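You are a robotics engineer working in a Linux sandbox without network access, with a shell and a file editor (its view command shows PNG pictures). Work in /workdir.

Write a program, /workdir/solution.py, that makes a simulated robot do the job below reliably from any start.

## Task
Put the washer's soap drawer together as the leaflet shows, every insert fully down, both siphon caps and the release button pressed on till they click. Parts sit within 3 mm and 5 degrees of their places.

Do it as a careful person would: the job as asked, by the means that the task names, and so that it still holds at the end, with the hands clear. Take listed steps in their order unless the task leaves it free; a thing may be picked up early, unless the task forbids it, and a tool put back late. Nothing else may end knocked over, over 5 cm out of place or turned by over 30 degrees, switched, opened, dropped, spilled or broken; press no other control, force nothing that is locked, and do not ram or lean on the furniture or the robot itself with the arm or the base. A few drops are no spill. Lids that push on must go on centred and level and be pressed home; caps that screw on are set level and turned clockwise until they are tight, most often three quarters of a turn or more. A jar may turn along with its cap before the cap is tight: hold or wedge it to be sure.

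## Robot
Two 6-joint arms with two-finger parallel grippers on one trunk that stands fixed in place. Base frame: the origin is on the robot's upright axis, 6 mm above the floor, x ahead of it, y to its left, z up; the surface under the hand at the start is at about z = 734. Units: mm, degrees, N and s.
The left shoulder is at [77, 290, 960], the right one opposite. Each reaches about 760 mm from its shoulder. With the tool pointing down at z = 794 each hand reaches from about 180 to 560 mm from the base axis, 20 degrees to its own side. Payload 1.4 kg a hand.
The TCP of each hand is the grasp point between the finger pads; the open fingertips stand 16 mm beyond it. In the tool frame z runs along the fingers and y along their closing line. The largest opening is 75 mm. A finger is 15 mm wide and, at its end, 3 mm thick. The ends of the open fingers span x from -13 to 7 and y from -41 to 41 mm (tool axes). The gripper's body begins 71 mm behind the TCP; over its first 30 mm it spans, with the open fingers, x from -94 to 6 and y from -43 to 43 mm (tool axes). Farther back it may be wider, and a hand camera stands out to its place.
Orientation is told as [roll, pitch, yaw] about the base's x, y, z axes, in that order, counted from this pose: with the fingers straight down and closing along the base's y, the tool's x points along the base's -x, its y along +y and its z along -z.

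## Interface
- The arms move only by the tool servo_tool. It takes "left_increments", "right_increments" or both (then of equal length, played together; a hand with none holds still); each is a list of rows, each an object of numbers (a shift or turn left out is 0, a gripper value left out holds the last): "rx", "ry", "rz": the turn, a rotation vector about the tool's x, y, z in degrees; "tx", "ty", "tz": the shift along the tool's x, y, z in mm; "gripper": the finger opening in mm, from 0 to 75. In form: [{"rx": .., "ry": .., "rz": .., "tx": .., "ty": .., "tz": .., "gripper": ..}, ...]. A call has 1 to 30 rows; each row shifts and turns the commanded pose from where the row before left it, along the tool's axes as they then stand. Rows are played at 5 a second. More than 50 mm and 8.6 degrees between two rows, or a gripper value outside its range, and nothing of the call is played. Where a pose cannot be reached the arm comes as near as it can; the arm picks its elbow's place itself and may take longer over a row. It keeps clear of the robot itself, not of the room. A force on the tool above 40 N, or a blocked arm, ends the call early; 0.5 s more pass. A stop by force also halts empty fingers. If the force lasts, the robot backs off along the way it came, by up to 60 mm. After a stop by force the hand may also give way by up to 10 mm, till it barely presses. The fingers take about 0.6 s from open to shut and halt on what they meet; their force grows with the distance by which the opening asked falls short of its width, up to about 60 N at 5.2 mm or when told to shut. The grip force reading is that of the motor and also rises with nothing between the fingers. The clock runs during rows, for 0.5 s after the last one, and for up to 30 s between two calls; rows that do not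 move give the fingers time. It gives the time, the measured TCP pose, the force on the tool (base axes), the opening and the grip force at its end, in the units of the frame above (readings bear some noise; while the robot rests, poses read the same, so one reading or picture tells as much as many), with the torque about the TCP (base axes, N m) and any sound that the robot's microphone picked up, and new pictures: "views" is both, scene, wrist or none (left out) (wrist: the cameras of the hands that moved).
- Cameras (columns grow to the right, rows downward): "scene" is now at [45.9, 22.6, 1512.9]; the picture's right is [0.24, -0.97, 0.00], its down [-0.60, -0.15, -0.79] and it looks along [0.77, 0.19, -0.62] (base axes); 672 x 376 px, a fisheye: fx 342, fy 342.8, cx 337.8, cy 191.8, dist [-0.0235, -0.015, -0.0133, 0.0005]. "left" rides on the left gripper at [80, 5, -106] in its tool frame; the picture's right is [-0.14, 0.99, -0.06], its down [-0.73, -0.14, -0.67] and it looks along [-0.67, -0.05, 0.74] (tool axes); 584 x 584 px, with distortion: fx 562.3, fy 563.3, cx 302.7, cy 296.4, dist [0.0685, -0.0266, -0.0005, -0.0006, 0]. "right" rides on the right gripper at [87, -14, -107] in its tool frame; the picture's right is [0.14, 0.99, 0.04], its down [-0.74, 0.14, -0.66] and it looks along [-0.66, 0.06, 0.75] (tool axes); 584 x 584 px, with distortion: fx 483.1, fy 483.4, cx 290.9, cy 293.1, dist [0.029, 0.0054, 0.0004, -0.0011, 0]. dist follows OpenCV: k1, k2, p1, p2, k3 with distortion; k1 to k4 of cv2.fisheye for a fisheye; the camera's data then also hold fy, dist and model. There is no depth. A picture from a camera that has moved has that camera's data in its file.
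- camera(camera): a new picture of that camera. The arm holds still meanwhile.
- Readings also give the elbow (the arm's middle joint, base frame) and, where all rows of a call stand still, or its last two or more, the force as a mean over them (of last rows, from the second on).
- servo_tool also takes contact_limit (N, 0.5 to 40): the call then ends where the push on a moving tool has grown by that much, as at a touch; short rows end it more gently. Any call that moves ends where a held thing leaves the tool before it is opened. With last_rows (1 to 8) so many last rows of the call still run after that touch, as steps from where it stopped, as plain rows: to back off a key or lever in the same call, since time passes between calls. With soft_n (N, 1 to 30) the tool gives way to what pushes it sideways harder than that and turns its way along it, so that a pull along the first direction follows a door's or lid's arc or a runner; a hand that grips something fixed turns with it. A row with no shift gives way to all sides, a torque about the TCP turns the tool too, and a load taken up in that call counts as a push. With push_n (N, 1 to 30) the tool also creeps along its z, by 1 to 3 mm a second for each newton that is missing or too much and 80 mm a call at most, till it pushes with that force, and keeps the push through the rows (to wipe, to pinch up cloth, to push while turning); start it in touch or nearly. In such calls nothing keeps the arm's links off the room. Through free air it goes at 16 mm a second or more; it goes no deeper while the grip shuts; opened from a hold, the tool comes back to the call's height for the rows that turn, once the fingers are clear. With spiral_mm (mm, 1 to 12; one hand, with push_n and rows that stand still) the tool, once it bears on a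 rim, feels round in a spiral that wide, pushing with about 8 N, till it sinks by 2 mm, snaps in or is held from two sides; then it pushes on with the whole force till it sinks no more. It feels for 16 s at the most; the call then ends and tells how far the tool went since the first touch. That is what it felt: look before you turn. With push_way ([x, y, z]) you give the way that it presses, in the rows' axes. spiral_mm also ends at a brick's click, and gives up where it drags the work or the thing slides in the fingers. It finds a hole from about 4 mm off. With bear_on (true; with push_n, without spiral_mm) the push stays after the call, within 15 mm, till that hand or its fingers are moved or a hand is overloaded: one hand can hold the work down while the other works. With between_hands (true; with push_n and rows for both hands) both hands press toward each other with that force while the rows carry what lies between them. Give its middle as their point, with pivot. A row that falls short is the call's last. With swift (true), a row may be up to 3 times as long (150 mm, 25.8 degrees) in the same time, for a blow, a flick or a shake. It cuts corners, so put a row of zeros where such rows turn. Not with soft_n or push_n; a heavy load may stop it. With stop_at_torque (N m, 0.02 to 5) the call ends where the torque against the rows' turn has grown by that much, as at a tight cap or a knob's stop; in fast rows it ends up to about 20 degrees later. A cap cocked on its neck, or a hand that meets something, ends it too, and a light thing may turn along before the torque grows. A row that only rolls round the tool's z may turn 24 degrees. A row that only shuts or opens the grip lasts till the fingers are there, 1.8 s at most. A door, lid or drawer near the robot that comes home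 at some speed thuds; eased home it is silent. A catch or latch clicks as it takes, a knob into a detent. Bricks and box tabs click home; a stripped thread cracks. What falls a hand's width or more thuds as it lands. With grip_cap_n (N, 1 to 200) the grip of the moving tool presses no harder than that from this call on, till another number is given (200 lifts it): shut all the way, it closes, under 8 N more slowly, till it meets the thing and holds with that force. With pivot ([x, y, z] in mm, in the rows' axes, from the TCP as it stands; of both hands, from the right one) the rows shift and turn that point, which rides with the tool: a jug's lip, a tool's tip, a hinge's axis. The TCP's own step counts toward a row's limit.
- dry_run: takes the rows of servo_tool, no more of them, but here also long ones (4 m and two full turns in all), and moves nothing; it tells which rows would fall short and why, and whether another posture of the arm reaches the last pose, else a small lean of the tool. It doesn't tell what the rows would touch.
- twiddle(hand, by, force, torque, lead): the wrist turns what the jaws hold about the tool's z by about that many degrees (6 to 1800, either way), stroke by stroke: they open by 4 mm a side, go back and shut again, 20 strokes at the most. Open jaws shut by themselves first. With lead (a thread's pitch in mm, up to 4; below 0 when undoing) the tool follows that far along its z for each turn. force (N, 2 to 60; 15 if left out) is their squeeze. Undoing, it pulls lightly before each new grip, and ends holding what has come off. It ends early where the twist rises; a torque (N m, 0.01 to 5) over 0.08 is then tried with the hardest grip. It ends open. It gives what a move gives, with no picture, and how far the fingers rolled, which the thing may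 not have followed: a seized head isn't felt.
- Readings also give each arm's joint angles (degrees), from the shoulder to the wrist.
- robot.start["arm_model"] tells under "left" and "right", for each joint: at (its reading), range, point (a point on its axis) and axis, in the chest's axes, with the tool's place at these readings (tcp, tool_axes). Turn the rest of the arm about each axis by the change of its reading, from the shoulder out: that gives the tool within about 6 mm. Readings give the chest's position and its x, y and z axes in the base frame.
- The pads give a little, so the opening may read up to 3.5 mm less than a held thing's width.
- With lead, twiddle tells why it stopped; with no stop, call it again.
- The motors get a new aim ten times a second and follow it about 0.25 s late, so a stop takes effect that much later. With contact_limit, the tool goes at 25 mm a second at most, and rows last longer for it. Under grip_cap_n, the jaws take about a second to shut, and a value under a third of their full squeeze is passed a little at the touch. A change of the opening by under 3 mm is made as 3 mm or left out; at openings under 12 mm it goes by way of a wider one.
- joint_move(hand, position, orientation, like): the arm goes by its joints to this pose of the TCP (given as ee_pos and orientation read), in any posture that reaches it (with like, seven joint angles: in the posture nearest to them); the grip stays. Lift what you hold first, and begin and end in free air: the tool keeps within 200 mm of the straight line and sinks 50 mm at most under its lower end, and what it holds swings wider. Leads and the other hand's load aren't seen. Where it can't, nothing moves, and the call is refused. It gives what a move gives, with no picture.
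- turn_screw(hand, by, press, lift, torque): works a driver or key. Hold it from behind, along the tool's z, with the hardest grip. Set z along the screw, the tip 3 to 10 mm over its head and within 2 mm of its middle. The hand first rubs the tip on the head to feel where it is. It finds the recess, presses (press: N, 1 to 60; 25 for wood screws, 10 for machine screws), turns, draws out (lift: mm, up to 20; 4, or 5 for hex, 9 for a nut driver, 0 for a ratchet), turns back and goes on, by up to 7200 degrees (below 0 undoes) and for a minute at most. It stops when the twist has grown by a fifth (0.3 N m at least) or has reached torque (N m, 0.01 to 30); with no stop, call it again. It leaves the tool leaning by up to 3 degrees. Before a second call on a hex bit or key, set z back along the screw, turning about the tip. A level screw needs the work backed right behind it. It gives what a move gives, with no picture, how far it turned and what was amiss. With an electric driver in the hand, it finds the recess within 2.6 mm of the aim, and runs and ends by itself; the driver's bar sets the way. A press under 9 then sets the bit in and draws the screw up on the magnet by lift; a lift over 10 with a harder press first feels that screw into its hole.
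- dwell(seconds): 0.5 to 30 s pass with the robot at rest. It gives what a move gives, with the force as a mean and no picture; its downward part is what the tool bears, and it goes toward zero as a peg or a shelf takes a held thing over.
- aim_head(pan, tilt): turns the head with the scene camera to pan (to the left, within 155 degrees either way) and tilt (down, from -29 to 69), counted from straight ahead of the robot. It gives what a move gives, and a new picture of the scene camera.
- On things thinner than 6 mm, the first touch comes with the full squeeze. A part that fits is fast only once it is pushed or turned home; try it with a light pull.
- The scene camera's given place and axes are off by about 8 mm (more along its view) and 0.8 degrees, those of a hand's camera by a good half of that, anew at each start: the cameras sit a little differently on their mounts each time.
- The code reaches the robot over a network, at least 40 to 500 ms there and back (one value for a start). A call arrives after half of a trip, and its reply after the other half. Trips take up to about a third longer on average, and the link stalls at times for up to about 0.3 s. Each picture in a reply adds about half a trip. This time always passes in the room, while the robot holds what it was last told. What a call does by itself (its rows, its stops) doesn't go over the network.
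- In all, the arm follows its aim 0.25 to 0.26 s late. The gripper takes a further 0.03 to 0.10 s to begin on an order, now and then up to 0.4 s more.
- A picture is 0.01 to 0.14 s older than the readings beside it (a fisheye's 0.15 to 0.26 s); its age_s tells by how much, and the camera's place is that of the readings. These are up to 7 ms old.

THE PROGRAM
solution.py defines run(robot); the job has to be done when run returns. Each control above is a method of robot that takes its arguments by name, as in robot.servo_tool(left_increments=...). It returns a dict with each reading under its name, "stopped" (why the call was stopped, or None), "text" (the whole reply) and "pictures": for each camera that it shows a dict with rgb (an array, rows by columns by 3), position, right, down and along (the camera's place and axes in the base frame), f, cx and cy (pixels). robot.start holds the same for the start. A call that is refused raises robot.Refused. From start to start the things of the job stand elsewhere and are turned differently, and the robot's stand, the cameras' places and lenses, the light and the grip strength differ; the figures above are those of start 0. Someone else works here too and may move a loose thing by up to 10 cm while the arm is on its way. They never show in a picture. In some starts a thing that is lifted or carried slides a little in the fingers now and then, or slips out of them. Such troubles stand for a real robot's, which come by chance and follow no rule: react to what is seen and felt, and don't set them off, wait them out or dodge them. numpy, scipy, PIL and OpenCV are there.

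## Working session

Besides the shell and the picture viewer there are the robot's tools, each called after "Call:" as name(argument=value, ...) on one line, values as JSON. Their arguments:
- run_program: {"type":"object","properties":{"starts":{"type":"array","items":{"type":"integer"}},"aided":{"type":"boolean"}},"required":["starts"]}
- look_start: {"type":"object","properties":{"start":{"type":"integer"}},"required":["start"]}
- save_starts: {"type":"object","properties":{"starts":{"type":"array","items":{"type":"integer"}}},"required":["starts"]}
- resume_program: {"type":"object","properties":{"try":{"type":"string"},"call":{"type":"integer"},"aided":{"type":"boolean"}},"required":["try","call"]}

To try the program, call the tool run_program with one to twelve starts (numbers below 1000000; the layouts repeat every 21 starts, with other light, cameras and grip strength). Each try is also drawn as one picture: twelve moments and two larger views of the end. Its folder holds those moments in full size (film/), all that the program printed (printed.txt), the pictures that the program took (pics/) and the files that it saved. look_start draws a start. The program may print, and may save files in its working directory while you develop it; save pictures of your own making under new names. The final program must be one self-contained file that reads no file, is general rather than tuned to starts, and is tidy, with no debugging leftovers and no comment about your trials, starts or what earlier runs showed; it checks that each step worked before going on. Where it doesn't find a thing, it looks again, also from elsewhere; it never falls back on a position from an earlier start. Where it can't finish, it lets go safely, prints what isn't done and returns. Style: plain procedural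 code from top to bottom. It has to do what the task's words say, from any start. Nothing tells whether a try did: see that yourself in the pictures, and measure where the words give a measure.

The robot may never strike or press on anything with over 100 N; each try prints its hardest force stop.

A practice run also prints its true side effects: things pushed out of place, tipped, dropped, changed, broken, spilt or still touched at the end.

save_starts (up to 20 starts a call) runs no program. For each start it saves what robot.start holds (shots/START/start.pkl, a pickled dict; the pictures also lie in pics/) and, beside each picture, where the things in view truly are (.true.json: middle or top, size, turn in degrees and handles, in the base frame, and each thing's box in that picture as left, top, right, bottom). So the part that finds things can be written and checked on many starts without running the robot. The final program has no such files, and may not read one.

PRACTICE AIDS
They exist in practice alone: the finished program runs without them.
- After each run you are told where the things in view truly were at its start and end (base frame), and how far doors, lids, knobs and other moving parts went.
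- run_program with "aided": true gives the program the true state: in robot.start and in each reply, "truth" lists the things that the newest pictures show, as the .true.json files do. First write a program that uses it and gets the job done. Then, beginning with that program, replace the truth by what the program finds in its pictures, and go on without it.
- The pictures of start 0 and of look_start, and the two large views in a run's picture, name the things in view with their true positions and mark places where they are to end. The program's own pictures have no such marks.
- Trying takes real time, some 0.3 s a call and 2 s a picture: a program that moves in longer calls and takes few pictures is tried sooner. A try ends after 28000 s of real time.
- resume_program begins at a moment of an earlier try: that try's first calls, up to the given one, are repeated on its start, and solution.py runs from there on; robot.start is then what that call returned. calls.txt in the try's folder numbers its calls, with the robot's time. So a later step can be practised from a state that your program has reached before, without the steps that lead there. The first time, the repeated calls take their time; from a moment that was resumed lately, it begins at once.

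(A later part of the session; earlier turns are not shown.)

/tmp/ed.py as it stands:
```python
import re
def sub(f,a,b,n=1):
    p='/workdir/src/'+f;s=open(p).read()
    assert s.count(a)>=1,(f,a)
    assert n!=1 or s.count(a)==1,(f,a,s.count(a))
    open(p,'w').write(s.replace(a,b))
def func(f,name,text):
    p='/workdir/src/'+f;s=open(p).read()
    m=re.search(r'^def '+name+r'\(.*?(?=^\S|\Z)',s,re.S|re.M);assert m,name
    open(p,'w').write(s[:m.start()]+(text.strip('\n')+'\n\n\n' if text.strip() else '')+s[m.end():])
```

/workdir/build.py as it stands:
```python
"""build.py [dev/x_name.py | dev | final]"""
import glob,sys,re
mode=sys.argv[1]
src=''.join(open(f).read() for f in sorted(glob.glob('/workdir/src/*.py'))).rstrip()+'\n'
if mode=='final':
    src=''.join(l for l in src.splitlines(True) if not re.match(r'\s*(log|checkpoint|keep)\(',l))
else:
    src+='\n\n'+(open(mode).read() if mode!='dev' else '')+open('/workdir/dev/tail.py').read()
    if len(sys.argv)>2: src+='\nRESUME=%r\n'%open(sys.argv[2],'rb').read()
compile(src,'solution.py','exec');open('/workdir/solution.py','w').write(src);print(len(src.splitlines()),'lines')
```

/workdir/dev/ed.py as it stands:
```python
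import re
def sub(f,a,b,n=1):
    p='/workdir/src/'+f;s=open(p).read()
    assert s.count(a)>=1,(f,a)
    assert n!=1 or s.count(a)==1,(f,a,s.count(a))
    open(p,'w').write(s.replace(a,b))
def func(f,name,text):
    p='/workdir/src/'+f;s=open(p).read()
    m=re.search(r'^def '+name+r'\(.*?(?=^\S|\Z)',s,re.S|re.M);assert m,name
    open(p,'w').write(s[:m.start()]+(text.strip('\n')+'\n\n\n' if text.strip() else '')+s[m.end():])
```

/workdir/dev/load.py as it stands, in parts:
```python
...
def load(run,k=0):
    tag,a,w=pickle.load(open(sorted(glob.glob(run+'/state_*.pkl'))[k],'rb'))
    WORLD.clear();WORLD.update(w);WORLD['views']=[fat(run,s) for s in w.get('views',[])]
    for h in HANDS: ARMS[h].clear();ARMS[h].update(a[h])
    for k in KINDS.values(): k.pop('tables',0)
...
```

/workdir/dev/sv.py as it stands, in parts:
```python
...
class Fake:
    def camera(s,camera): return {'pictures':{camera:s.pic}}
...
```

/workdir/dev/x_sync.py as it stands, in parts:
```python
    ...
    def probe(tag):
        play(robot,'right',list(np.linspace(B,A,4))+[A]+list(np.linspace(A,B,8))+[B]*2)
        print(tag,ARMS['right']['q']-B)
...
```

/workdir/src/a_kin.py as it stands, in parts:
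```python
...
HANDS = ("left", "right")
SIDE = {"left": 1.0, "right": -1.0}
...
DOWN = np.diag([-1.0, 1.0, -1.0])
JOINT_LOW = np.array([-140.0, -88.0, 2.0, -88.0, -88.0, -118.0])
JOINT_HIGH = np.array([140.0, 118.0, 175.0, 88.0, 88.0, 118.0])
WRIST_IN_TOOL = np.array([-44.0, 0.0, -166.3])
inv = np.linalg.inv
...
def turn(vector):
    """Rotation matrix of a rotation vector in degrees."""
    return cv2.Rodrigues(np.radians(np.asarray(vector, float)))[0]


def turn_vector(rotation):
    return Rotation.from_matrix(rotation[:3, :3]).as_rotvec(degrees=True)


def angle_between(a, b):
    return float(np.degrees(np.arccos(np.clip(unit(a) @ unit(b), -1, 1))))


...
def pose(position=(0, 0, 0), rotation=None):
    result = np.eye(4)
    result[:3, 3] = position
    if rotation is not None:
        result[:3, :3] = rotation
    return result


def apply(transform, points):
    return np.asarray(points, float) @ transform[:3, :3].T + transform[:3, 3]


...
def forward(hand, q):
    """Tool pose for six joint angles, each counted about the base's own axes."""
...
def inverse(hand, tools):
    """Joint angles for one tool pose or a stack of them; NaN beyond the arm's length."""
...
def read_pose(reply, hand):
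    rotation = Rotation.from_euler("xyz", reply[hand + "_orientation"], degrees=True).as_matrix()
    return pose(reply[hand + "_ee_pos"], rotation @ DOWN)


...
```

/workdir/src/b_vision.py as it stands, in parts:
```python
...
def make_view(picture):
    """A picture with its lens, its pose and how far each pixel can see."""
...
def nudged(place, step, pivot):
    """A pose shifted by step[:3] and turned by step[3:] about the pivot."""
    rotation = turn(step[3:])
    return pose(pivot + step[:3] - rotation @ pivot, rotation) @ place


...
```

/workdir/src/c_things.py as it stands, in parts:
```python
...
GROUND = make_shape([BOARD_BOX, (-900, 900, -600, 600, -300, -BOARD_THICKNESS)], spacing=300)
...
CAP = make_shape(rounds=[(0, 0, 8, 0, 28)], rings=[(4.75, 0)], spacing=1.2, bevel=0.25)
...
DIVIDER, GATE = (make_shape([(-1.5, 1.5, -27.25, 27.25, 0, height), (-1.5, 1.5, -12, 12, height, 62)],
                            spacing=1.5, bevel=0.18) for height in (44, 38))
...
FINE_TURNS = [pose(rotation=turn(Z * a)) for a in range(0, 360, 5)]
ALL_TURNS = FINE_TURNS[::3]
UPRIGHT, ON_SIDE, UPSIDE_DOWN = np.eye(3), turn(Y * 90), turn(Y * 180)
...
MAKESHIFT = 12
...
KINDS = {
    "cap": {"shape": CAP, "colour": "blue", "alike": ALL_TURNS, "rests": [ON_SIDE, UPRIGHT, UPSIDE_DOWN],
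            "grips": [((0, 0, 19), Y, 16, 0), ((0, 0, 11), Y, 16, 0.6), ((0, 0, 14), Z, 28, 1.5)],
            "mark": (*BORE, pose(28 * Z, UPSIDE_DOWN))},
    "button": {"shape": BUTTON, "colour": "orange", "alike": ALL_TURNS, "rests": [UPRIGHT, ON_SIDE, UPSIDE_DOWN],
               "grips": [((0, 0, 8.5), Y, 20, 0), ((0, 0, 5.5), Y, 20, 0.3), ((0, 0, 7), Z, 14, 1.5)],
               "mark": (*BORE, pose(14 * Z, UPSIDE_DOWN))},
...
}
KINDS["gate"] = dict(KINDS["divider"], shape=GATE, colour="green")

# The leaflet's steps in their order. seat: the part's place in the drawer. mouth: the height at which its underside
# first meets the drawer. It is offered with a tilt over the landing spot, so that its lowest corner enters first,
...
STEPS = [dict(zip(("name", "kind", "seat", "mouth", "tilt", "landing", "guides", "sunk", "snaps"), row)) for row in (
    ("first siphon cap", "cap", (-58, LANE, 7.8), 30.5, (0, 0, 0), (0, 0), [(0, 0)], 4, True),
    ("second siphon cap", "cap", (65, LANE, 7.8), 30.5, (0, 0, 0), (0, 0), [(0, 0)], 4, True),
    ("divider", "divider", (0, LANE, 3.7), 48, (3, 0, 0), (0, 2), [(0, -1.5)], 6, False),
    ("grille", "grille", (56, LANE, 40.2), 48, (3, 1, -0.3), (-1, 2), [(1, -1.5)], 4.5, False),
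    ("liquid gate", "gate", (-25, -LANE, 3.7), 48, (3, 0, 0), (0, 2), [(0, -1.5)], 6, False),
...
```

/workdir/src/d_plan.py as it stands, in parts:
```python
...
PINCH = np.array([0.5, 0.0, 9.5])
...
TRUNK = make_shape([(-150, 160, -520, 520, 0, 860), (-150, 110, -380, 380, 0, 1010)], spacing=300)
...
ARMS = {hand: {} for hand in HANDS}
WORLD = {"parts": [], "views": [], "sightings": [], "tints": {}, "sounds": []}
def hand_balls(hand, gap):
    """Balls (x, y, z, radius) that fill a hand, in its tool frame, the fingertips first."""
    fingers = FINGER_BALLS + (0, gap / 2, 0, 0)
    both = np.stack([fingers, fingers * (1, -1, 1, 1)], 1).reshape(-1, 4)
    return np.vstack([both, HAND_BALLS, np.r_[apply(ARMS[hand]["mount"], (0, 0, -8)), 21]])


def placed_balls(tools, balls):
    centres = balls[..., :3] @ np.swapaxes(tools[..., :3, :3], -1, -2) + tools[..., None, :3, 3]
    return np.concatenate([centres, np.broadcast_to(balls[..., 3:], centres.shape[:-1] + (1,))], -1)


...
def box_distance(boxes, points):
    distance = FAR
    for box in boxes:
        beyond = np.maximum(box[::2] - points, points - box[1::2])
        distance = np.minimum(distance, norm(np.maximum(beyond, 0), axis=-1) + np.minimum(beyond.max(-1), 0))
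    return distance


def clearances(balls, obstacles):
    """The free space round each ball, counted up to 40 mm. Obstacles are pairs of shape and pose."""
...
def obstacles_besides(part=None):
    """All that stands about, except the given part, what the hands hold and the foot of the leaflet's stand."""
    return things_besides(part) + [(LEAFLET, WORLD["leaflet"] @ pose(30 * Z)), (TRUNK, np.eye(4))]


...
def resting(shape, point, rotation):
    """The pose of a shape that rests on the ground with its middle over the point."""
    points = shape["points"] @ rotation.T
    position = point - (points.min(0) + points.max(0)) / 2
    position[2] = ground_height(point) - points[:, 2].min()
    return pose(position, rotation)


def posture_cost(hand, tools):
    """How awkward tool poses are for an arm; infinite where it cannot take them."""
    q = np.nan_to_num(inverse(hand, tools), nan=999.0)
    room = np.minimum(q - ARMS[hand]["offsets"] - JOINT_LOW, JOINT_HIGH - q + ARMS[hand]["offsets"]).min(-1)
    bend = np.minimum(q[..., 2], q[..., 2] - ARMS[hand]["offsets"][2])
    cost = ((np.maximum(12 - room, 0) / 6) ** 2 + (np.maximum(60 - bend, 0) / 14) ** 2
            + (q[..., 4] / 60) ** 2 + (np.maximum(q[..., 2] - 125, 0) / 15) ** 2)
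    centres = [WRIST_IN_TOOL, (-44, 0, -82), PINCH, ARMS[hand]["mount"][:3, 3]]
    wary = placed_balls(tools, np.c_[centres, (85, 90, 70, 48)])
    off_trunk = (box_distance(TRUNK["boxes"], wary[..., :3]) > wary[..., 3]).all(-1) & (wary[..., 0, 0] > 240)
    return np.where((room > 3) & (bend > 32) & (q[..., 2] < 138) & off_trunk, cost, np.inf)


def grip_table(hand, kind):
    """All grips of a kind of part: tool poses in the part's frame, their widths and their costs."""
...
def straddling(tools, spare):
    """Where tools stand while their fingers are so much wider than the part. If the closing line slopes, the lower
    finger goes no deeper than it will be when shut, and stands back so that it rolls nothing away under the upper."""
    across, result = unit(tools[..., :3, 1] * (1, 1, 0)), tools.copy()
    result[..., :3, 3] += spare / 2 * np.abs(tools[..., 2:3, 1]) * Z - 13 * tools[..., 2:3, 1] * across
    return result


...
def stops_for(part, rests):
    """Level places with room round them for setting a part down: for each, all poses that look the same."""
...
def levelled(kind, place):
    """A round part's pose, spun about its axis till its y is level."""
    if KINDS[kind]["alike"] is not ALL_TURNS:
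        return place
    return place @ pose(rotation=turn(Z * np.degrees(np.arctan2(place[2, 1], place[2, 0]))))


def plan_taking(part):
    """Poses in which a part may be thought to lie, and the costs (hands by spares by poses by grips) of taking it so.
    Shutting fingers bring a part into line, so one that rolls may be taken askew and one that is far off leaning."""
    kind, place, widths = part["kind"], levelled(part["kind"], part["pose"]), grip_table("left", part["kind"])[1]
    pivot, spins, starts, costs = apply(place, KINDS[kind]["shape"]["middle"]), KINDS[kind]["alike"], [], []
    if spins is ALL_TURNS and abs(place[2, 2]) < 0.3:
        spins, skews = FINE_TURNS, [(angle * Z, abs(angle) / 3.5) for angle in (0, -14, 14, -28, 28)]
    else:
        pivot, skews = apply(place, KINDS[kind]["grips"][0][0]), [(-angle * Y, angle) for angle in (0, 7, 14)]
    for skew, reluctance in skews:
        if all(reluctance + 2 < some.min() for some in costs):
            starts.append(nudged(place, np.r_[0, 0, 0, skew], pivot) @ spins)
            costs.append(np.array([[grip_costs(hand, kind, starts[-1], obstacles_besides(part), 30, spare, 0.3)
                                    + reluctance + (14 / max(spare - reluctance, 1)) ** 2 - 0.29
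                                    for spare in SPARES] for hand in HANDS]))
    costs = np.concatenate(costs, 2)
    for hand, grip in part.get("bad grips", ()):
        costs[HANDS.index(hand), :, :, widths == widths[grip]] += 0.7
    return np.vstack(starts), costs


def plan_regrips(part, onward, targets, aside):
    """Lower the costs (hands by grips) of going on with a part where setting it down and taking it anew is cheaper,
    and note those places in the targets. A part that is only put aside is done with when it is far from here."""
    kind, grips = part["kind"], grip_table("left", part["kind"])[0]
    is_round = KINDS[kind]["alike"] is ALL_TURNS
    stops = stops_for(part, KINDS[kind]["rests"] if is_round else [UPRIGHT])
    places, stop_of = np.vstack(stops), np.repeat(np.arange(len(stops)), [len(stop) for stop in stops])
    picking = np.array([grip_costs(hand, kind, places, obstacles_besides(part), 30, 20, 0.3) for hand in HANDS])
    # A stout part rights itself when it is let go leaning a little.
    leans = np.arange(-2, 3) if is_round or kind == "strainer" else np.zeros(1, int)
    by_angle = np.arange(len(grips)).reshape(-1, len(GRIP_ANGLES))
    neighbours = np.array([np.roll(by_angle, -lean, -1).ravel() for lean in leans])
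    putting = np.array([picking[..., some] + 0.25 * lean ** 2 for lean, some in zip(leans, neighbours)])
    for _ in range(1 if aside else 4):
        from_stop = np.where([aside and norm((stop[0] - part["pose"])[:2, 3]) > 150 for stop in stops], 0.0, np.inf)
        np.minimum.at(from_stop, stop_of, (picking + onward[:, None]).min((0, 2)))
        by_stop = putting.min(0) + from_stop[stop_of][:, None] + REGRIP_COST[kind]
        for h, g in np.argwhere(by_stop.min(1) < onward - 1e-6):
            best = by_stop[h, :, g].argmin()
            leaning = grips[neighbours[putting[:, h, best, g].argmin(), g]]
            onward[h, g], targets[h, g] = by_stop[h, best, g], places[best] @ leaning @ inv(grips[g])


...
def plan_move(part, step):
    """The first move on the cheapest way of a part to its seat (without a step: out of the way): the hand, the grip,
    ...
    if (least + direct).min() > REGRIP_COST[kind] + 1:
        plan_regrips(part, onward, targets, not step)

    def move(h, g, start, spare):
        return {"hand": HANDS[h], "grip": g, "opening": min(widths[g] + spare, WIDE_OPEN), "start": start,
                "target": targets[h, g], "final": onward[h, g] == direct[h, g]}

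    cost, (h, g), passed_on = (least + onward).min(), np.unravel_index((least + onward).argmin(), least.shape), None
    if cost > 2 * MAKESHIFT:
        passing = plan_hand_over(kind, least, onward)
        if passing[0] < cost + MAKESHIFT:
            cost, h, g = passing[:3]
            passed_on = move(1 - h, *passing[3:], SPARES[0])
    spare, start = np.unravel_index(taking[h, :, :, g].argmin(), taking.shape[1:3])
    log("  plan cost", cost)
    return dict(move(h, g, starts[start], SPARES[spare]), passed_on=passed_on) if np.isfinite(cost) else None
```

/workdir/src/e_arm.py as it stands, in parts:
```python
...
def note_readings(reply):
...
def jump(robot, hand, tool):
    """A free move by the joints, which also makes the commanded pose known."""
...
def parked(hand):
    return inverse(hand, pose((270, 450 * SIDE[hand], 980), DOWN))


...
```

View /tmp/m.png

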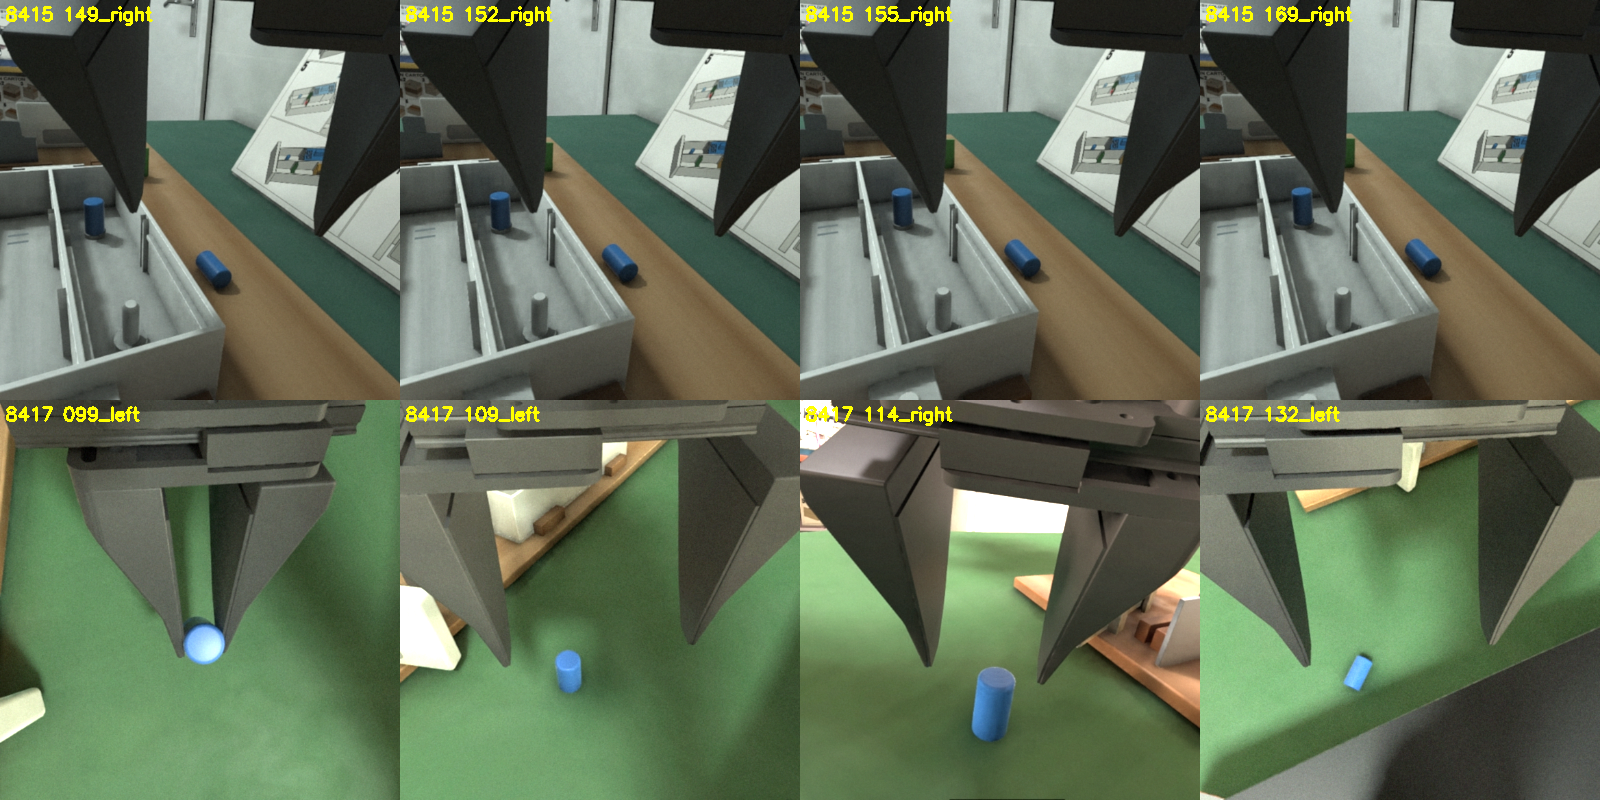

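```bash
cd /workdir && cat dev/v.py; cat > dev/why.py <<'EOF'
exec(open('/workdir/dev/load.py').read())
VERB=0
def shift_world(v):
    M=pose(v)
    for k in('board','drawer','leaflet'): WORLD[k]=M@WORLD[k]
    for p in WORLD['parts']: p['pose']=M@p['pose']
def why(part,spare=8,n=8):
    kind=part['kind'];place=levelled(kind,part['pose']);pivot=apply(place,KINDS[kind]['shape']['middle']);rows=[]
    for hand in HANDS:
        grips,widths,own=grip_table(hand,kind)
        for skew in (0,-14,14,-28,28):
            starts=nudged(place,np.r_[0,0,0,0,0,skew],pivot)@FINE_TURNS
            T=(starts[:,None]@grips);W=np.broadcast_to(widths,T.shape[:2]);ok=np.isfinite(own)&(T[...,2,2]<-0.2)&(np.abs(T[...,2,1])<0.85)
            T,W=T[ok],W[ok];q=inverse(hand,T);ok=np.isfinite(q).all(1);T,W,q=T[ok],W[ok],q[ok]
            if not len(T): continue
            off=ARMS[hand]['offsets'];room=np.minimum(q-off-JOINT_LOW,JOINT_HIGH-q+off).min(1);ok=room>0;T,W,q,room=T[ok],W[ok],q[ok],room[ok]
            if not len(T): continue
            balls=placed_balls(straddling(T,spare),np.array([hand_balls(hand,w+spare) for w in W]))
            above=(clearances(balls,[(GROUND,WORLD['board'])])+8*(np.arange(balls.shape[1])<20)).min(1);free=clearances(balls,obstacles_besides(part)).min(1)
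            wary=placed_balls(T,np.c_[[WRIST_IN_TOOL,(-44,0,-82),PINCH,ARMS[hand]['mount'][:3,3]],(85,90,70,48)])
            tr=(box_distance(TRUNK['boxes'],wary[...,:3])-wary[...,3]);tilt=np.degrees(np.arccos(-T[:,2,2]));sl=np.abs(T[:,2,1]);bend=np.minimum(q[:,2],q[:,2]-off[2])
            V=np.maximum(np.c_[1.5-free,1.5-above,3-room,(32-bend)/2,q[:,2]-138,tilt-62,(sl-.68)*60,-tr.min(1)/4,(240-wary[:,0,0])/4],0)
            for w in set(W):
                i=np.flatnonzero(W==w);i=i[V[i].sum(1).argmin()]
                rows.append((V[i].sum(),hand,skew,w,'free %.1f above %.1f room %.0f tilt %.0f slope %.2f wx %.0f'%(free[i],above[i],room[i],tilt[i],sl[i],wary[i,0,0]),tr[i],q[i]))
    for r in sorted(rows,key=lambda r:r[0])[:n]: print('%.1f'%r[0],*r[1:])
if __name__=='__main__':
    load('runs/043_start4047');print(WORLD['drawer'][:3,3]);shift_world((50,50,-11))
    cap=min((p for p in WORLD['parts'] if p['kind']=='cap'),key=lambda p:p['pose'][0,3]);print(cap['pose'][:3,2:].T,plan_move(cap,STEPS[1]) is None);why(cap)
    load('runs/043_start4049');cap=[p for p in WORLD['parts'] if p['kind']=='cap'][0]
    for yaw in (129,39):
        cap['pose']=resting(CAP,np.array([212.,273,0]),turn(Z*yaw)@ON_SIDE);print(yaw,plan_move(cap,STEPS[1]) is None);why(cap,n=4)
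EOF
timeout 500 python dev/why.py
```

```text
import sys,os,time;sys.path.insert(0,'/workdir/dev')
from lib import *
for f in sorted(glob.glob('/workdir/src/*.py')): exec(compile(open(f).read(),f,'exec'))
def draw(view,items,scale=1,crop=None,flip=True):
    im=bright(np.clip(view['rgb'],0,255));im=cv2.resize(im,None,fx=scale,fy=scale,interpolation=cv2.INTER_CUBIC)
    allp=[]
    for k,(shape,place) in enumerate(items):
        own,_=outline(shape,apply(inv(place),view['pose'][:3,3]));P=apply(place,own);px=project(view,P);ok=in_sight(view,P)
        px=(px+.5)*scale-.5;allp.append(px)
        for p in px[ok]: cv2.circle(im,tuple((p*16).round().astype(int)),14 if scale>1 else 8,[(255,0,0),(0,255,0),(255,255,0),(255,0,255),(0,255,255)][k%5],-1,cv2.LINE_AA,4)
    if crop:
        c=np.clip((allp[0].min(0)+allp[0].max(0))/2-crop/2,0,np.array(im.shape[1::-1])-crop).astype(int);im=im[c[1]:c[1]+crop,c[0]:c[0]+crop]
    return np.ascontiguousarray(im[::-1,::-1] if flip and not view['fisheye'] else im)
def rectify(view,T,o,u,v,w,h,s=5,grid=10):
    a,b=np.meshgrid(np.arange(w*s)/s,np.arange(h*s)/s)
    uv=project(view,apply(T,np.array(o)+a[...,None]*u+b[...,None]*v)).astype(np.float32)
    im=cv2.remap(view['raw'] if 'raw' in view else view['rgb'],uv,None,cv2.INTER_CUBIC).astype(float)
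    im=np.clip((im-np.percentile(im,1))*255/(np.percentile(im,99.7)-np.percentile(im,1)),0,255).astype(np.uint8)
    im[::grid*s,::s]=(255,0,0);im[::s,::grid*s]=(255,0,0)
    return im
[461.5 -54.3 761.5]
[[  0.1  -1.    0. ]
 [613.3  -9.  758.4]] True
0.6 right -28 16.0 free 0.9 above 7.0 room 37 tilt 45 slope 0.09 wx 590 [348.5 359.7 385.5 363.7] [19.7 75.9 38.8 33.1 33.5 34.2]
0.7 right 0 28.0 free 0.8 above 7.9 room 39 tilt 35 slope 0.00 wx 550 [310.9 348.3 384.3 274.4] [ 29.1  73.5  40.5  33.7 -14.2 -21. ]
1.4 right 14 28.0 free 0.1 above 7.9 room 45 tilt 35 slope 0.00 wx 553 [313.8 349.  384.3 283.4] [27.6 70.5 46.8 28.1 -5.6 -7.9]
3.6 right -14 16.0 free -0.3 above -0.3 room 32 tilt 50 slope 0.00 wx 596 [353.7 357.6 384.8 394.1] [18.2 79.  33.9 37.8 42.4 50.2]
5.3 right 14 16.0 free -3.8 above 4.9 room 30 tilt 40 slope 0.34 wx 580 [339.3 338.  385.8 443.9] [20.4 77.4 33.4 47.6 34.  87.2]
5.4 right 28 28.0 free 1.2 above 8.0 room 20 tilt 30 slope 0.00 wx 572 [333.6 358.1 384.3 303.7] [26.1 82.  21.8 46.4  2.8  5.1]
5.4 right 0 16.0 free -2.9 above 2.3 room 28 tilt 51 slope 0.17 wx 596 [353.5 351.4 384.6 426.1] [17.1 80.9 29.9 45.2 46.  71.2]
6.2 left 0 16.0 free -4.7 above 6.2 room 30 tilt 46 slope 0.17 wx 581 [338.9 345.1 384.1 400.9] [-23.7  79.4  32.2  36.2 -34.8 -56.2]
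129 True
4.0 left 0 16.0 free 37.5 above 7.4 room 45 tilt 25 slope 0.00 wx 286 [ 46.2  13.6 -16.1  10. ] [-27.6  32.  132.2  39.    9.6 -21.4]
nan left 0 28.0 free -11.9 above 9.5 room 22 tilt nan slope 0.00 wx 247 [ 27.5  -3.4 -18.  -45.6] [  0.3   7.8 154.7  17.5   0.   38.7]
4.2 left -14 16.0 free 31.4 above 6.3 room 45 tilt 30 slope 0.00 wx 267 [ 24.8  -1.1 -16.7  19.1] [-34.9  34.7 132.   39.8  14.5 -26.6]
nan left -14 28.0 free -11.9 above 9.5 room 24 tilt nan slope 0.00 wx 252 [ 32.    2.3 -18.  -45.6] [ -2.4   8.8 153.4  17.8   0.   27.4]
39 True
3.5 left 0 16.0 free 17.6 above 3.9 room 8 tilt 38 slope 0.57 wx 283 [ 46.1 -13.1 -14.1 118.2] [ -24.8   33.1  130.4   54.2    0.7 -111.2]
nan left 0 28.0 free -1.6 above 9.5 room 23 tilt nan slope 0.00 wx 240 [ 22.6 -10.  -18.  -28. ] [-18.9   8.4 153.9  17.7  -0.  -32.1]
3.4 left -14 16.0 free 33.2 above 6.3 room 45 tilt 30 slope 0.00 wx 331 [ 88.1  42.9 -13.5   2.6] [  6.   37.6 125.9  45.1  -9.4  16.6]
nan left -14 28.0 free 11.3 above 9.5 room 22 tilt nan slope 0.00 wx 231 [ 15.9 -19.2 -18.  -12.2] [-21.5   7.3 155.4  17.3  -0.  -43.5]/workdir/dev/why.py:21: RuntimeWarning: invalid value encountered in arccos
  tr=(box_distance(TRUNK['boxes'],wary[...,:3])-wary[...,3]);tilt=np.degrees(np.arccos(-T[:,2,2]));sl=np.abs(T[:,2,1]);bend=np.minimum(q[:,2],q[:,2]-off[2])
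```

```bash
cd /workdir && cat > dev/stands.py <<'EOF'
import glob,json,pickle,re,collections,numpy as np
S=collections.defaultdict(dict)
for d in glob.glob('runs/*_start*'):
    s=int(d.split('start')[1]);f=sorted(glob.glob(d+'/state_*.pkl'))
    if f:
        try:
            w=pickle.load(open(f[0],'rb'))[2];p=[p for p in w['parts'] if p['kind']=='gate'][0]
            if not p.get('done'): S[s%21][s]=p['pose'][:2,3].tolist()+[w['board'][2,3]+31]
        except Exception: pass
for d in glob.glob('shots/*'):
    s=int(d.split('/')[1])
    for f in glob.glob(d+'/pics/*.true.json'):
        t=json.load(open(f));t=t if isinstance(t,list) else t['things']
        for x in t:
            if 'gate' in x['name']: S[s%21][s]=x.get('centre') or x.get('middle')
for l in sorted(S):
    G=[]
    for s,p in S[l].items():
        for g in G:
            if np.hypot(g[0][0]-p[0],g[0][1]-p[1])<25: g[1].append((s,p[2]));break
        else: G.append([p,[(s,p[2])]])
    print(l,' | '.join('(%.0f,%.0f) n=%d z %.0f..%.0f'%(g[0][0],g[0][1],len(g[1]),min(z for s,z in g[1]),max(z for s,z in g[1]))+(str([s for s,z in g[1]]) if len(G)>1 else '') for g in G))
EOF
python dev/stands.py
cat > dev/cover.py <<'EOF'
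"""cover.py run dx dy : where can a lying cap not be taken? digits = yaws (of 4) without a grip"""
exec(open('/workdir/dev/why.py').read().split("if __name__")[0])
load(sys.argv[1]);shift_world((float(sys.argv[2]),float(sys.argv[3]),0))
cap=[p for p in WORLD['parts'] if p['kind']=='cap'][0];WORLD['parts']=[p for p in WORLD['parts'] if p is cap or p['kind']!='cap']
print('drawer',WORLD['drawer'][:3,3]);t=time.time()
for y in (72,82,95,110,130,150,175,200):
    row=''
    for x in range(-120,181,60):
        bad=0;n=0
        for yaw in (0,45,90,135):
            cap['pose']=resting(CAP,apply(WORLD['board'],(x,y,0)),WORLD['board'][:3,:3]@turn(Z*yaw)@ON_SIDE)
            P=apply(cap['pose'],CAP['points'])
            if clearances(np.c_[P,0*P[:,0]],obstacles_besides(cap)).min()<0: row+='#';continue
            row+='.' if np.isfinite(plan_taking(cap)[1]).any() else '-/|\\'[yaw//45]
        row+=' '
    print('%4d'%y,row,flush=True)
print(time.time()-t)
EOF
timeout 560 python dev/cover.py runs/043_start4047 50 50
```

```text
0 (420,195) n=10 z 776..791
1 (555,243) n=5 z 775..791[1009, 2017, 1, 4012, 22] | (597,299) n=1 z 780..780[4033]
2 (447,154) n=7 z 774..791
3 (516,222) n=6 z 776..789
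4 (580,151) n=9 z 775..791
5 (557,160) n=6 z 775..792
6 (541,147) n=6 z 780..791
7 (466,88) n=5 z 776..790
8 (620,56) n=8 z 774..792
9 (552,35) n=5 z 777..785
10 (455,144) n=6 z 773..792
11 (546,240) n=6 z 771..790
12 (447,181) n=4 z 778..792[1020, 12, 222, 5010] | (493,126) n=3 z 773..779[4023, 4044, 3015]
13 (561,150) n=6 z 776..793
14 (445,232) n=7 z 772..790
15 (594,198) n=3 z 771..777[225, 267, 5013] | (598,98) n=1 z 782..782[2031] | (547,145) n=3 z 790..793[4026, 4047, 15]
16 (555,182) n=7 z 773..787
17 (557,156) n=8 z 772..791
18 (524,230) n=4 z 779..787
19 (506,289) n=6 z 774..786
20 (564,135) n=9 z 775..789
drawer [511.5  -4.3 761.5]
  72 .... #### -### #### .... .... 
  82 .... -### -... -### .... .... 
  95 .... .... -... .... .... .... 
 110 .... .... .... .... .... .... 
 130 .... .... .... .... .... .... 
 150 .... .... .... .... .... .... 
 175 .... -... -/|\ -/|\ -/.. .... 
 200 .... ..|. -/|\ ./|. .... .... 
224.23433446884155
```

```bash
cd /workdir && cat > dev/x_h.py <<'EOF'
def run(robot):
    """probe how near the trunk the hand may go"""
    note_readings(robot.start)
    rng=np.random.default_rng(1);out=[]
    for hand in HANDS: jump(robot,hand,forward(hand,parked(hand)))
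    for hand in HANDS:
        mount=inv(read_pose(robot.start,hand))@make_view(robot.start['pictures'][hand])['pose']
        A=pose((380,250*SIDE[hand],830),DOWN);jump(robot,hand,A);n=0
        for _ in range(20000):
            p=np.array([rng.uniform(170,250),rng.uniform(-50,520)*SIDE[hand],752])
            R=turn(np.r_[rng.normal(0,15),rng.uniform(-10,50),0])@turn(Z*rng.uniform(-120,120))@DOWN
            T=pose(p,R)@pose(-PINCH);q=inverse(hand,T)
            if not((q>JOINT_LOW+3).all() and (q<JOINT_HIGH-3).all()): continue
            qs=np.linspace(inverse(hand,A),q,5);tools=[forward(hand,x) for x in qs];rows=[]
            for c in (inv(a)@b for a,b in zip(tools,tools[1:])): rows.append(dict(zip(("tx","ty","tz","rx","ry","rz"),np.r_[c[:3,3],turn_vector(c)].tolist())))
            try: text=robot.dry_run(**{hand+'_increments':rows})['text']
            except robot.Refused as e: text='REFUSED '+str(e)
            out.append((hand,T,q,mount,text));n+=1
            if n>=200: break
        jump(robot,hand,forward(hand,parked(hand)))
    pickle.dump(out,open('probe.pkl','wb'))
    for o in out[:5]: print(o[4][:300])
EOF
python build.py dev/x_h.py
```

```text
2343 lines
```

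Call:
run_program(starts=[8417], aided=true)

```text
start 8417: the program ran to its end; ended at 170 s after 406 calls; force stops 0; side effects: none; picture: runs/046_start8417/film.png
truly, at the start (base frame, mm): grey divider middle [444.0, 116.0, 785.0], turned 93.0 degrees; green liquid gate middle [565.0, 148.0, 785.0], turned 95.0 degrees; yellow strainer middle [515.0, -278.0, 785.0], turned -132.0 degrees; blue grille middle [604.0, -393.0, 765.0], turned 167.0 degrees; front panel middle [445.0, 175.0, 787.0], turned -64.0 degrees; blue siphon cap middle [569.0, 108.0, 762.0], turned 84.0 degrees; blue siphon cap middle [516.0, 98.0, 762.0], turned 101.0 degrees; soap drawer middle [507.0, -90.0, 778.0], turned -85.0 degrees; drawer work board middle [546.0, -75.0, 755.0], turned -85.0 degrees
truly, at the end (base frame, mm): grey divider middle [444.0, 116.0, 785.0], turned 93.0 degrees; green liquid gate middle [565.0, 148.0, 785.0], turned 95.0 degrees; yellow strainer middle [515.0, -278.0, 785.0], turned -132.0 degrees; blue grille middle [604.0, -393.0, 765.0], turned 167.0 degrees; front panel middle [445.0, 175.0, 787.0], turned -64.0 degrees; blue siphon cap middle [569.0, 108.0, 762.0], turned 84.0 degrees; blue siphon cap middle [516.0, 98.0, 762.0], turned 101.0 degrees; orange release button middle [502.0, -445.0, 749.0], turned 19.0 degrees
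every row is in reach
every row is in reach
left hand would fall short: row 4 (row 4: the arm would meet the robot's body; short by 12.0 mm and 2.0 degrees; no clear posture reaches the last pose from here; it does with the tool turned by [-8.0, 13.0, -1.0] degrees about the base axes)
left hand would fall short: row 4 (row 4: the arm would meet the robot's body; short by 18.0 mm and 11.0 degrees; no clear posture reaches the last pose from here; it does with the tool turned by [-12.0, 27.0, -3.0] degrees about the base axes)
every row is in reach
calls 406 pics 0 sim 170 real 85 wait 84 mem 114
```

```bash
cd /workdir && cp final_044.py solution.py && cat > dev/probe.py <<'EOF'
exec(open('/workdir/dev/load.py').read())
import collections
o=pickle.load(open('runs/046_start8417/probe.pkl','rb'))
print(collections.Counter(re.sub(r'[-\d.]+','',t[4].split('(')[1].split(';')[0]) if '(' in t[4] else t[4] for t in o))
ok=np.array(['every row' in t[4] for t in o]);T=np.array([t[1] for t in o]);Q=np.array([t[2] for t in o])
P=np.array([apply(t[1],[WRIST_IN_TOOL,(-44,0,-82),PINCH,t[3][:3,3]]) for t in o]);D=box_distance(TRUNK['boxes'],P)
F=np.c_[D,P[:,0,0],-Q[:,2]]
print('ok',ok.sum(),'min among ok',F[ok].min(0))
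for lim in ((85,90,70,48,240,-138),(85,90,40,48,240,-138),(85,90,20,48,240,-138),(85,75,20,48,240,-138),(85,60,20,40,240,-138),(85,60,20,40,240,-150),(70,60,20,40,220,-150),(60,50,20,30,200,-150),(70,75,20,48,220,-150),(85,90,20,48,240,-150)):
    a=(F>lim).all(1);print(lim,'allowed',a.sum(),'of them refused',(a&~ok).sum())
a=(F>(60,50,20,30,200,-155)).all(1)&~ok
for i in np.flatnonzero(a)[:14]: print(F[i],P[i,2,:2],re.search(r'short by [\d.]+',o[i][4]).group(0))
EOF
python dev/probe.py
```

```text
Counter({'every row is in reach': 282, "row : the arm would meet the robot's body": 118})
ok 282 min among ok [  61.8   34.3   10.8   -7.9  161.1 -157.6]
(85, 90, 70, 48, 240, -138) allowed 59 of them refused 0
(85, 90, 40, 48, 240, -138) allowed 115 of them refused 0
(85, 90, 20, 48, 240, -138) allowed 141 of them refused 0
(85, 75, 20, 48, 240, -138) allowed 153 of them refused 3
(85, 60, 20, 40, 240, -138) allowed 170 of them refused 6
(85, 60, 20, 40, 240, -150) allowed 186 of them refused 11
(70, 60, 20, 40, 220, -150) allowed 190 of them refused 11
(60, 50, 20, 30, 200, -150) allowed 218 of them refused 17
(70, 75, 20, 48, 220, -150) allowed 163 of them refused 3
(85, 90, 20, 48, 240, -150) allowed 145 of them refused 0
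[  87.8   64.9   67.4   49.8  214.3 -135.1] [227.4 107.5] short by 8.0
[ 138.1   77.    25.3  127.2  298.1 -127.3] [185.3 256.1] short by 4.0
[125.6  73.8  47.3 136.9 272.1 -93. ] [207.3   2.5] short by 12.0
[  92.    54.3   32.2   53.9  226.3 -148.7] [192.2 470.2] short by 21.0
[ 114.    67.    48.8  120.   254.7 -145.7] [208.8 164.5] short by 11.0
[  68.5   50.7   48.2   84.5  217.8 -124.4] [208.2 169.9] short by 12.0
[  89.9   51.8   60.9   92.2  212.5 -153.8] [220.9 153. ] short by 16.0
[ 110.7   66.5   20.3   43.6  254.8 -146.7] [180.3 249.2] short by 21.0
[ 116.8   68.8   27.   100.7  270.2 -138. ] [187.  289.3] short by 8.0
[ 114.1   72.    37.9   50.1  257.7 -136.7] [197.9 412.1] short by 7.0
[ 99.6  76.4  52.6  52.1 243.9 -81.3] [212.6 -15.2] short by 7.0
[ 129.3   77.4   38.4  131.   289.3 -132.7] [198.4 187.5] short by 5.0
[  95.4   75.8   44.2   47.3  252.  -144.9] [204.2 -36.5] short by 8.0
[ 119.5   63.5   21.5   94.9  269.6 -140.8] [ 181.5 -262.9] short by 16.0
```

```bash
cd /workdir && cat > /tmp/e.py <<'EOF'
exec(open('/workdir/dev/ed.py').read())
func('d_plan.py','posture_cost','''def posture_cost(hand, tools):
    """How awkward tool poses are for an arm; infinite where it cannot take them."""
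    q = np.nan_to_num(inverse(hand, tools), nan=999.0)
    room = np.minimum(q - ARMS[hand]["offsets"] - JOINT_LOW, JOINT_HIGH - q + ARMS[hand]["offsets"]).min(-1)
    bend = np.minimum(q[..., 2], q[..., 2] - ARMS[hand]["offsets"][2])
    centres = [WRIST_IN_TOOL, (-44, 0, -82), PINCH, ARMS[hand]["mount"][:3, 3]]
    wary = placed_balls(tools, np.c_[centres, (85, 90, 20, 48)])
    to_trunk = box_distance(TRUNK["boxes"], wary[..., :3]) - wary[..., 3]
    cost = ((np.maximum(12 - room, 0) / 6) ** 2 + (np.maximum(60 - bend, 0) / 14) ** 2 + (q[..., 4] / 60) ** 2
            + (np.maximum(q[..., 2] - 125, 0) / 15) ** 2 + np.maximum(50 - to_trunk[..., 2], 0) / 5)
    off_trunk = (to_trunk > 0).all(-1) & (wary[..., 0, 0] > 240)
    return np.where((room > 3) & (bend > 32) & (q[..., 2] < 138) & off_trunk, cost, np.inf)
''')
sub('c_things.py','((0, 0, 14), Z, 28, 1.5)],','((0, 0, 14), Z, 28, 1.5),\n                      ((4.5, 0, 14), Z, 28, 5)],')
sub('c_things.py','((0, 0, 7), Z, 14, 1.5)],','((0, 0, 7), Z, 14, 1.5),\n                         ((5, 0, 7), Z, 14, 5)],')
EOF
python /tmp/e.py && cat > /tmp/t.py <<'EOF'
exec(open('/workdir/dev/why.py').read().split("if __name__")[0])
VERB=1
def desc(m):
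    if m is None: return None
    g,w,c=(x[m['grip']] for x in grip_table('left','cap'));T=m['start']@g
    return m['hand'],w,c,m['opening'],bool(m['passed_on']),'tilt %.0f slope %.2f'%(angle_between(T[:3,2],-Z),T[2,1]),inverse(m['hand'],T),apply(inv(g),(0,0,14))
load('runs/043_start4047');shift_world((50,50,-11))
cap=min((p for p in WORLD['parts'] if p['kind']=='cap'),key=lambda p:p['pose'][0,3]);t=time.time();print(desc(plan_move(cap,STEPS[1])),time.time()-t)
load('runs/043_start4049');cap=[p for p in WORLD['parts'] if p['kind']=='cap'][0]
for yaw in (129,39):
    cap['pose']=resting(CAP,np.array([212.,273,0]),turn(Z*yaw)@ON_SIDE);t=time.time();print(yaw,desc(plan_move(cap,STEPS[1])),time.time()-t)
for x in (195,215,240):
    row=''
    for y in (0,100,200,300,400,500):
        for yaw in (0,45,90,135):
            cap['pose']=resting(CAP,np.array([x,y,0.]),turn(Z*yaw)@ON_SIDE);row+='.' if np.isfinite(plan_taking(cap)[1]).any() else 'X'
        row+=' '
    print(x,row)
import resource;print(resource.getrusage(0).ru_maxrss/1000)
EOF
(timeout 560 python dev/cover.py runs/043_start4047 50 50 > /tmp/cover.txt &) ; timeout 560 python /tmp/t.py; sleep 100; cat /tmp/cover.txt
```

```text
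  plan cost 25.88
('right', np.float64(28.0), np.float64(5.0), np.float64(54.0), True, 'tilt 35 slope -0.00', array([ 29.1,  73.5,  39.5,  34.7, -14.2, -21. ]), array([ 3.7,  0. , 12.7])) 9.304780960083008
  plan cost 16.76
129 ('left', np.float64(16.0), np.float64(0.0), np.float64(42.0), False, 'tilt 25 slope 0.00', array([-26.9,  31. , 134.1,  37.9,   9.9, -22.1]), array([-4. ,  0. ,  7.4])) 3.9179527759552
  plan cost 10.55
39 ('left', np.float64(16.0), np.float64(0.0), np.float64(42.0), False, 'tilt 30 slope -0.00', array([ 12.4,  35.9, 129.6,  41.8, -13. ,  23.5]), array([ 4.8,  0. , 12. ])) 3.943880081176758
195 .... .... .... .... .... .... 
215 .... .... .... .... .... .... 
240 .... .... .... .... .... .... 
156.616
drawer [511.5  -4.3 761.5]
  72 .... #### -### #### .... .... 
  82 .... -### -... -### .... .... 
```

```bash
cd /workdir && cat > /tmp/e.py <<'EOF'
exec(open('/workdir/dev/ed.py').read())
sub('c_things.py','KINDS["gate"] = dict(KINDS["divider"], shape=GATE, colour="green")\n','KINDS["gate"] = dict(KINDS["divider"], shape=GATE, colour="green")\nROUND_KINDS = ("cap", "button")\n')
sub('d_plan.py','if KINDS[kind]["alike"] is not ALL_TURNS:','if kind not in ROUND_KINDS:')
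sub('d_plan.py','if spins is ALL_TURNS and','if kind in ROUND_KINDS and')
sub('d_plan.py','''    is_round = KINDS[kind]["alike"] is ALL_TURNS
    stops = stops_for(part, KINDS[kind]["rests"] if is_round else [UPRIGHT])''','''    stops = stops_for(part, KINDS[kind]["rests"] if kind in ROUND_KINDS else [UPRIGHT])''')
sub('d_plan.py','if is_round or kind == "strainer" else','if kind in (*ROUND_KINDS, "strainer") else')
sub('d_plan.py','if cost > 2 * MAKESHIFT:','if cost > 2 * MAKESHIFT and kind not in ROUND_KINDS:')
EOF
python /tmp/e.py; grep -n "is_round\|is ALL_TURNS" src/*.py; cat > dev/x_i.py <<'EOF'
_plain=run
def run(robot):
    """begin from a resumed moment that has no hand pictures"""
    print(str(robot.start.get('stopped')))
    note_readings(robot.start)
    for h in HANDS: robot.servo_tool(**{h+'_increments':[{'gripper':75.0}]*3})
    start=dict(robot.dwell(seconds=0.5));start['pictures']={h:robot.camera(camera=h)['pictures'][h] for h in HANDS}
    robot.start=start;del STEPS[2:]
    _plain(robot)
EOF
python build.py dev/x_i.py; sed -n 86,102p runs/045_start8417/calls.txt | tr '\n' ';'; cat /tmp/cover.txt
```

```text
2333 lines
86 231.0 s servo_tool;87 236.9 s servo_tool;88 238.0 s joint_move;89 238.4 s camera;90 240.6 s servo_tool;91 243.3 s servo_tool;92 244.7 s servo_tool;93 246.0 s servo_tool;94 247.7 s servo_tool;95 249.0 s servo_tool;96 251.3 s servo_tool;97 253.7 s servo_tool;98 256.7 s servo_tool;99 258.7 s servo_tool;100 262.0 s servo_tool;101 263.1 s joint_move;102 268.5 s servo_tool;drawer [511.5  -4.3 761.5]
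  72 .... #### -### #### .... .... 
  82 .... -### -... -### .... .... 
  95 .... .... -... .... .... .... 
```

Call:
resume_program(try="045_start8417", call=99, aided=true)

```text
start 8417: the program ran to its end; ended at 795 s after 230 calls; force stops 0; side effects: none; picture: runs/047_start8417/film.png
truly, at the start (base frame, mm): grey divider middle [444.0, 116.0, 785.0], turned 93.0 degrees; green liquid gate middle [565.0, 148.0, 785.0], turned 95.0 degrees; yellow strainer middle [515.0, -278.0, 785.0], turned -132.0 degrees; blue grille middle [604.0, -393.0, 765.0], turned 167.0 degrees; front panel middle [445.0, 175.0, 787.0], turned -64.0 degrees; blue siphon cap middle [569.0, 108.0, 762.0], turned 84.0 degrees; blue siphon cap middle [516.0, 98.0, 762.0], turned 101.0 degrees; soap drawer middle [507.0, -90.0, 778.0], turned -85.0 degrees; drawer work board middle [546.0, -75.0, 755.0], turned -85.0 degrees
truly, at the end (base frame, mm): grey divider middle [444.0, 116.0, 785.0], turned 93.0 degrees; green liquid gate middle [565.0, 148.0, 785.0], turned 95.0 degrees; yellow strainer middle [515.0, -278.0, 785.0], turned -132.0 degrees; blue grille middle [604.0, -393.0, 765.0], turned 167.0 degrees; front panel middle [445.0, 175.0, 787.0], turned -64.0 degrees; blue siphon cap middle [530.0, -18.0, 776.0], turned 86.0 degrees; blue siphon cap middle [541.0, -141.0, 776.0], turned -107.0 degrees; orange release button middle [502.0, -445.0, 749.0], turned 19.0 degrees
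None
The soap drawer is put together.
calls 230 pics 43 sim 795 real 509 wait 421 mem 242
```

```bash
cd /workdir && cat /tmp/cover.txt; grep -E "PLAN|TROUBLE|!!|plan cost|gripped" runs/047_start8417/log.txt | cut -c1-160; cat > dev/x_j.py <<'EOF'
def run(robot):
    print(robot.start.get('stopped'),*[l for l in robot.start['text'].splitlines() if l.startswith(('right_ee','right_f','heard'))],sep=' | ')
    for t in robot.camera(camera='scene').get('truth',[])+robot.camera(camera='right').get('truth',[]):
        if 'cap' in t['name']: print(t['centre'],t.get('size'))
EOF
python build.py dev/x_j.py
```

```text
drawer [511.5  -4.3 761.5]
  72 .... #### -### #### .... .... 
  82 .... -### -... -### .... .... 
  95 .... .... -... .... .... .... 
 110 .... .... .... .... .... .... 
 130 .... .... .... .... .... .... 
 150 .... .... .... .... .... .... 
 175 .... -... -/|\ -.|\ .... .... 
 200 .... ..|. -/|\ ./|. .... .... 
310.89969992637634
36/16   plan cost 12.37
36/16 PLAN first siphon cap cap left False False 42.0 [0, 0] [554.8 105.  759.8] [303.6 133.5 747.6]
51/17 gripped 0.0 [16.4 -7.6 18.7 -0.5 -4.4 -0.1]
53/17 TROUBLE the fingers missed the cap
55/18   plan cost 13.14
55/18 PLAN first siphon cap cap left False False 42.0 [0, 0] [558.  103.8 759.9] [303.6 133.5 747.6]
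64/19 gripped 14.8 [ 9.8 -4.3  4.  -1.1 -2.2  0.3]
79/21   plan cost 7.87
79/21 PLAN first siphon cap cap right False False 42.0 [-49, 35] [300.5 137.  747.8] [329.2   1.4 739.7]
96/22 gripped 14.8 [ 1.4 -1.9  3.1 -0.1 -0.  -0.6]
111/24   plan cost 2.01
111/24 PLAN first siphon cap cap right True False 42.0 [-25, -25] [330.8  -0.8 739.5] [524.   -7.5 759.4]
119/25 gripped 14.8 [-0.1  0.6 -0.9 -0.2 -0.5  0.2]
141/29 !! None ['heard: snap']
149/30   plan cost 13.81
149/30 PLAN second siphon cap cap left False False 42.0 [30, -50] [185.5 293.8 750.1] [ 338.3 -137.1  739.9]
161/31 gripped 14.8 [-1.5  1.9  2.8  0.8  0.7 -0.2]
176/33   plan cost 1.57
176/33 PLAN second siphon cap cap right True False 42.0 [-20, -20] [ 340.9 -136.1  739.6] [ 538.  -129.7  759.4]
179/34 TROUBLE the cap is not where it should be
188/38   plan cost 2.27
188/38 PLAN second siphon cap cap right True False 42.0 [-20, -20] [ 374.1 -202.7  739.1] [ 538.  -129.7  759.4]
197/39 gripped 14.8 [-0.4 -0.9 -0.7 -0.7 -0.3  0.2]
223/43 !! None ['heard: snap']
2328 lines
```

Call:
resume_program(try="045_start8417", call=98, aided=true)

```text
start 8417: the program ran to its end; ended at 258 s after 2 calls; force stops 0; side effects: none; picture: runs/048_start8417/film.png
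truly, at the start (base frame, mm): grey divider middle [444.0, 116.0, 785.0], turned 93.0 degrees; green liquid gate middle [565.0, 148.0, 785.0], turned 95.0 degrees; yellow strainer middle [515.0, -278.0, 785.0], turned -132.0 degrees; blue grille middle [604.0, -393.0, 765.0], turned 167.0 degrees; front panel middle [445.0, 175.0, 787.0], turned -64.0 degrees; blue siphon cap middle [569.0, 108.0, 762.0], turned 84.0 degrees; blue siphon cap middle [516.0, 98.0, 762.0], turned 101.0 degrees; soap drawer middle [507.0, -90.0, 778.0], turned -85.0 degrees; drawer work board middle [546.0, -75.0, 755.0], turned -85.0 degrees
truly, at the end (base frame, mm): grey divider middle [444.0, 116.0, 785.0], turned 93.0 degrees; green liquid gate middle [565.0, 148.0, 785.0], turned 95.0 degrees; blue grille middle [604.0, -393.0, 765.0], turned 167.0 degrees; front panel middle [445.0, 175.0, 787.0], turned -64.0 degrees; blue siphon cap middle [566.0, 108.0, 761.0], turned 173.0 degrees; blue siphon cap middle [212.0, 273.0, 749.0], turned 39.0 degrees; soap drawer middle [507.0, -90.0, 778.0], turned -85.0 degrees; drawer work board middle [546.0, -75.0, 755.0], turned -85.0 degrees
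stopped in row 6 (right hand): the held thing left the tool; the commanded pose is now the measured one | right_ee_pos: [365.8, 96.7, 875.2] | right_ft_force: [0.5, -0.1, 0.3] | right_finger_gap: 0.0 | right_finger_force: 44.1 | heard: thud
[212.0, 273.0, 749.0] [16.0, 16.0, 28.0]
[566.0, 108.0, 761.0] [16.0, 16.0, 28.0]
[212.0, 273.0, 749.0] [16.0, 16.0, 28.0]
calls 2 pics 2 sim 0 real 2 wait 2 mem 114
```

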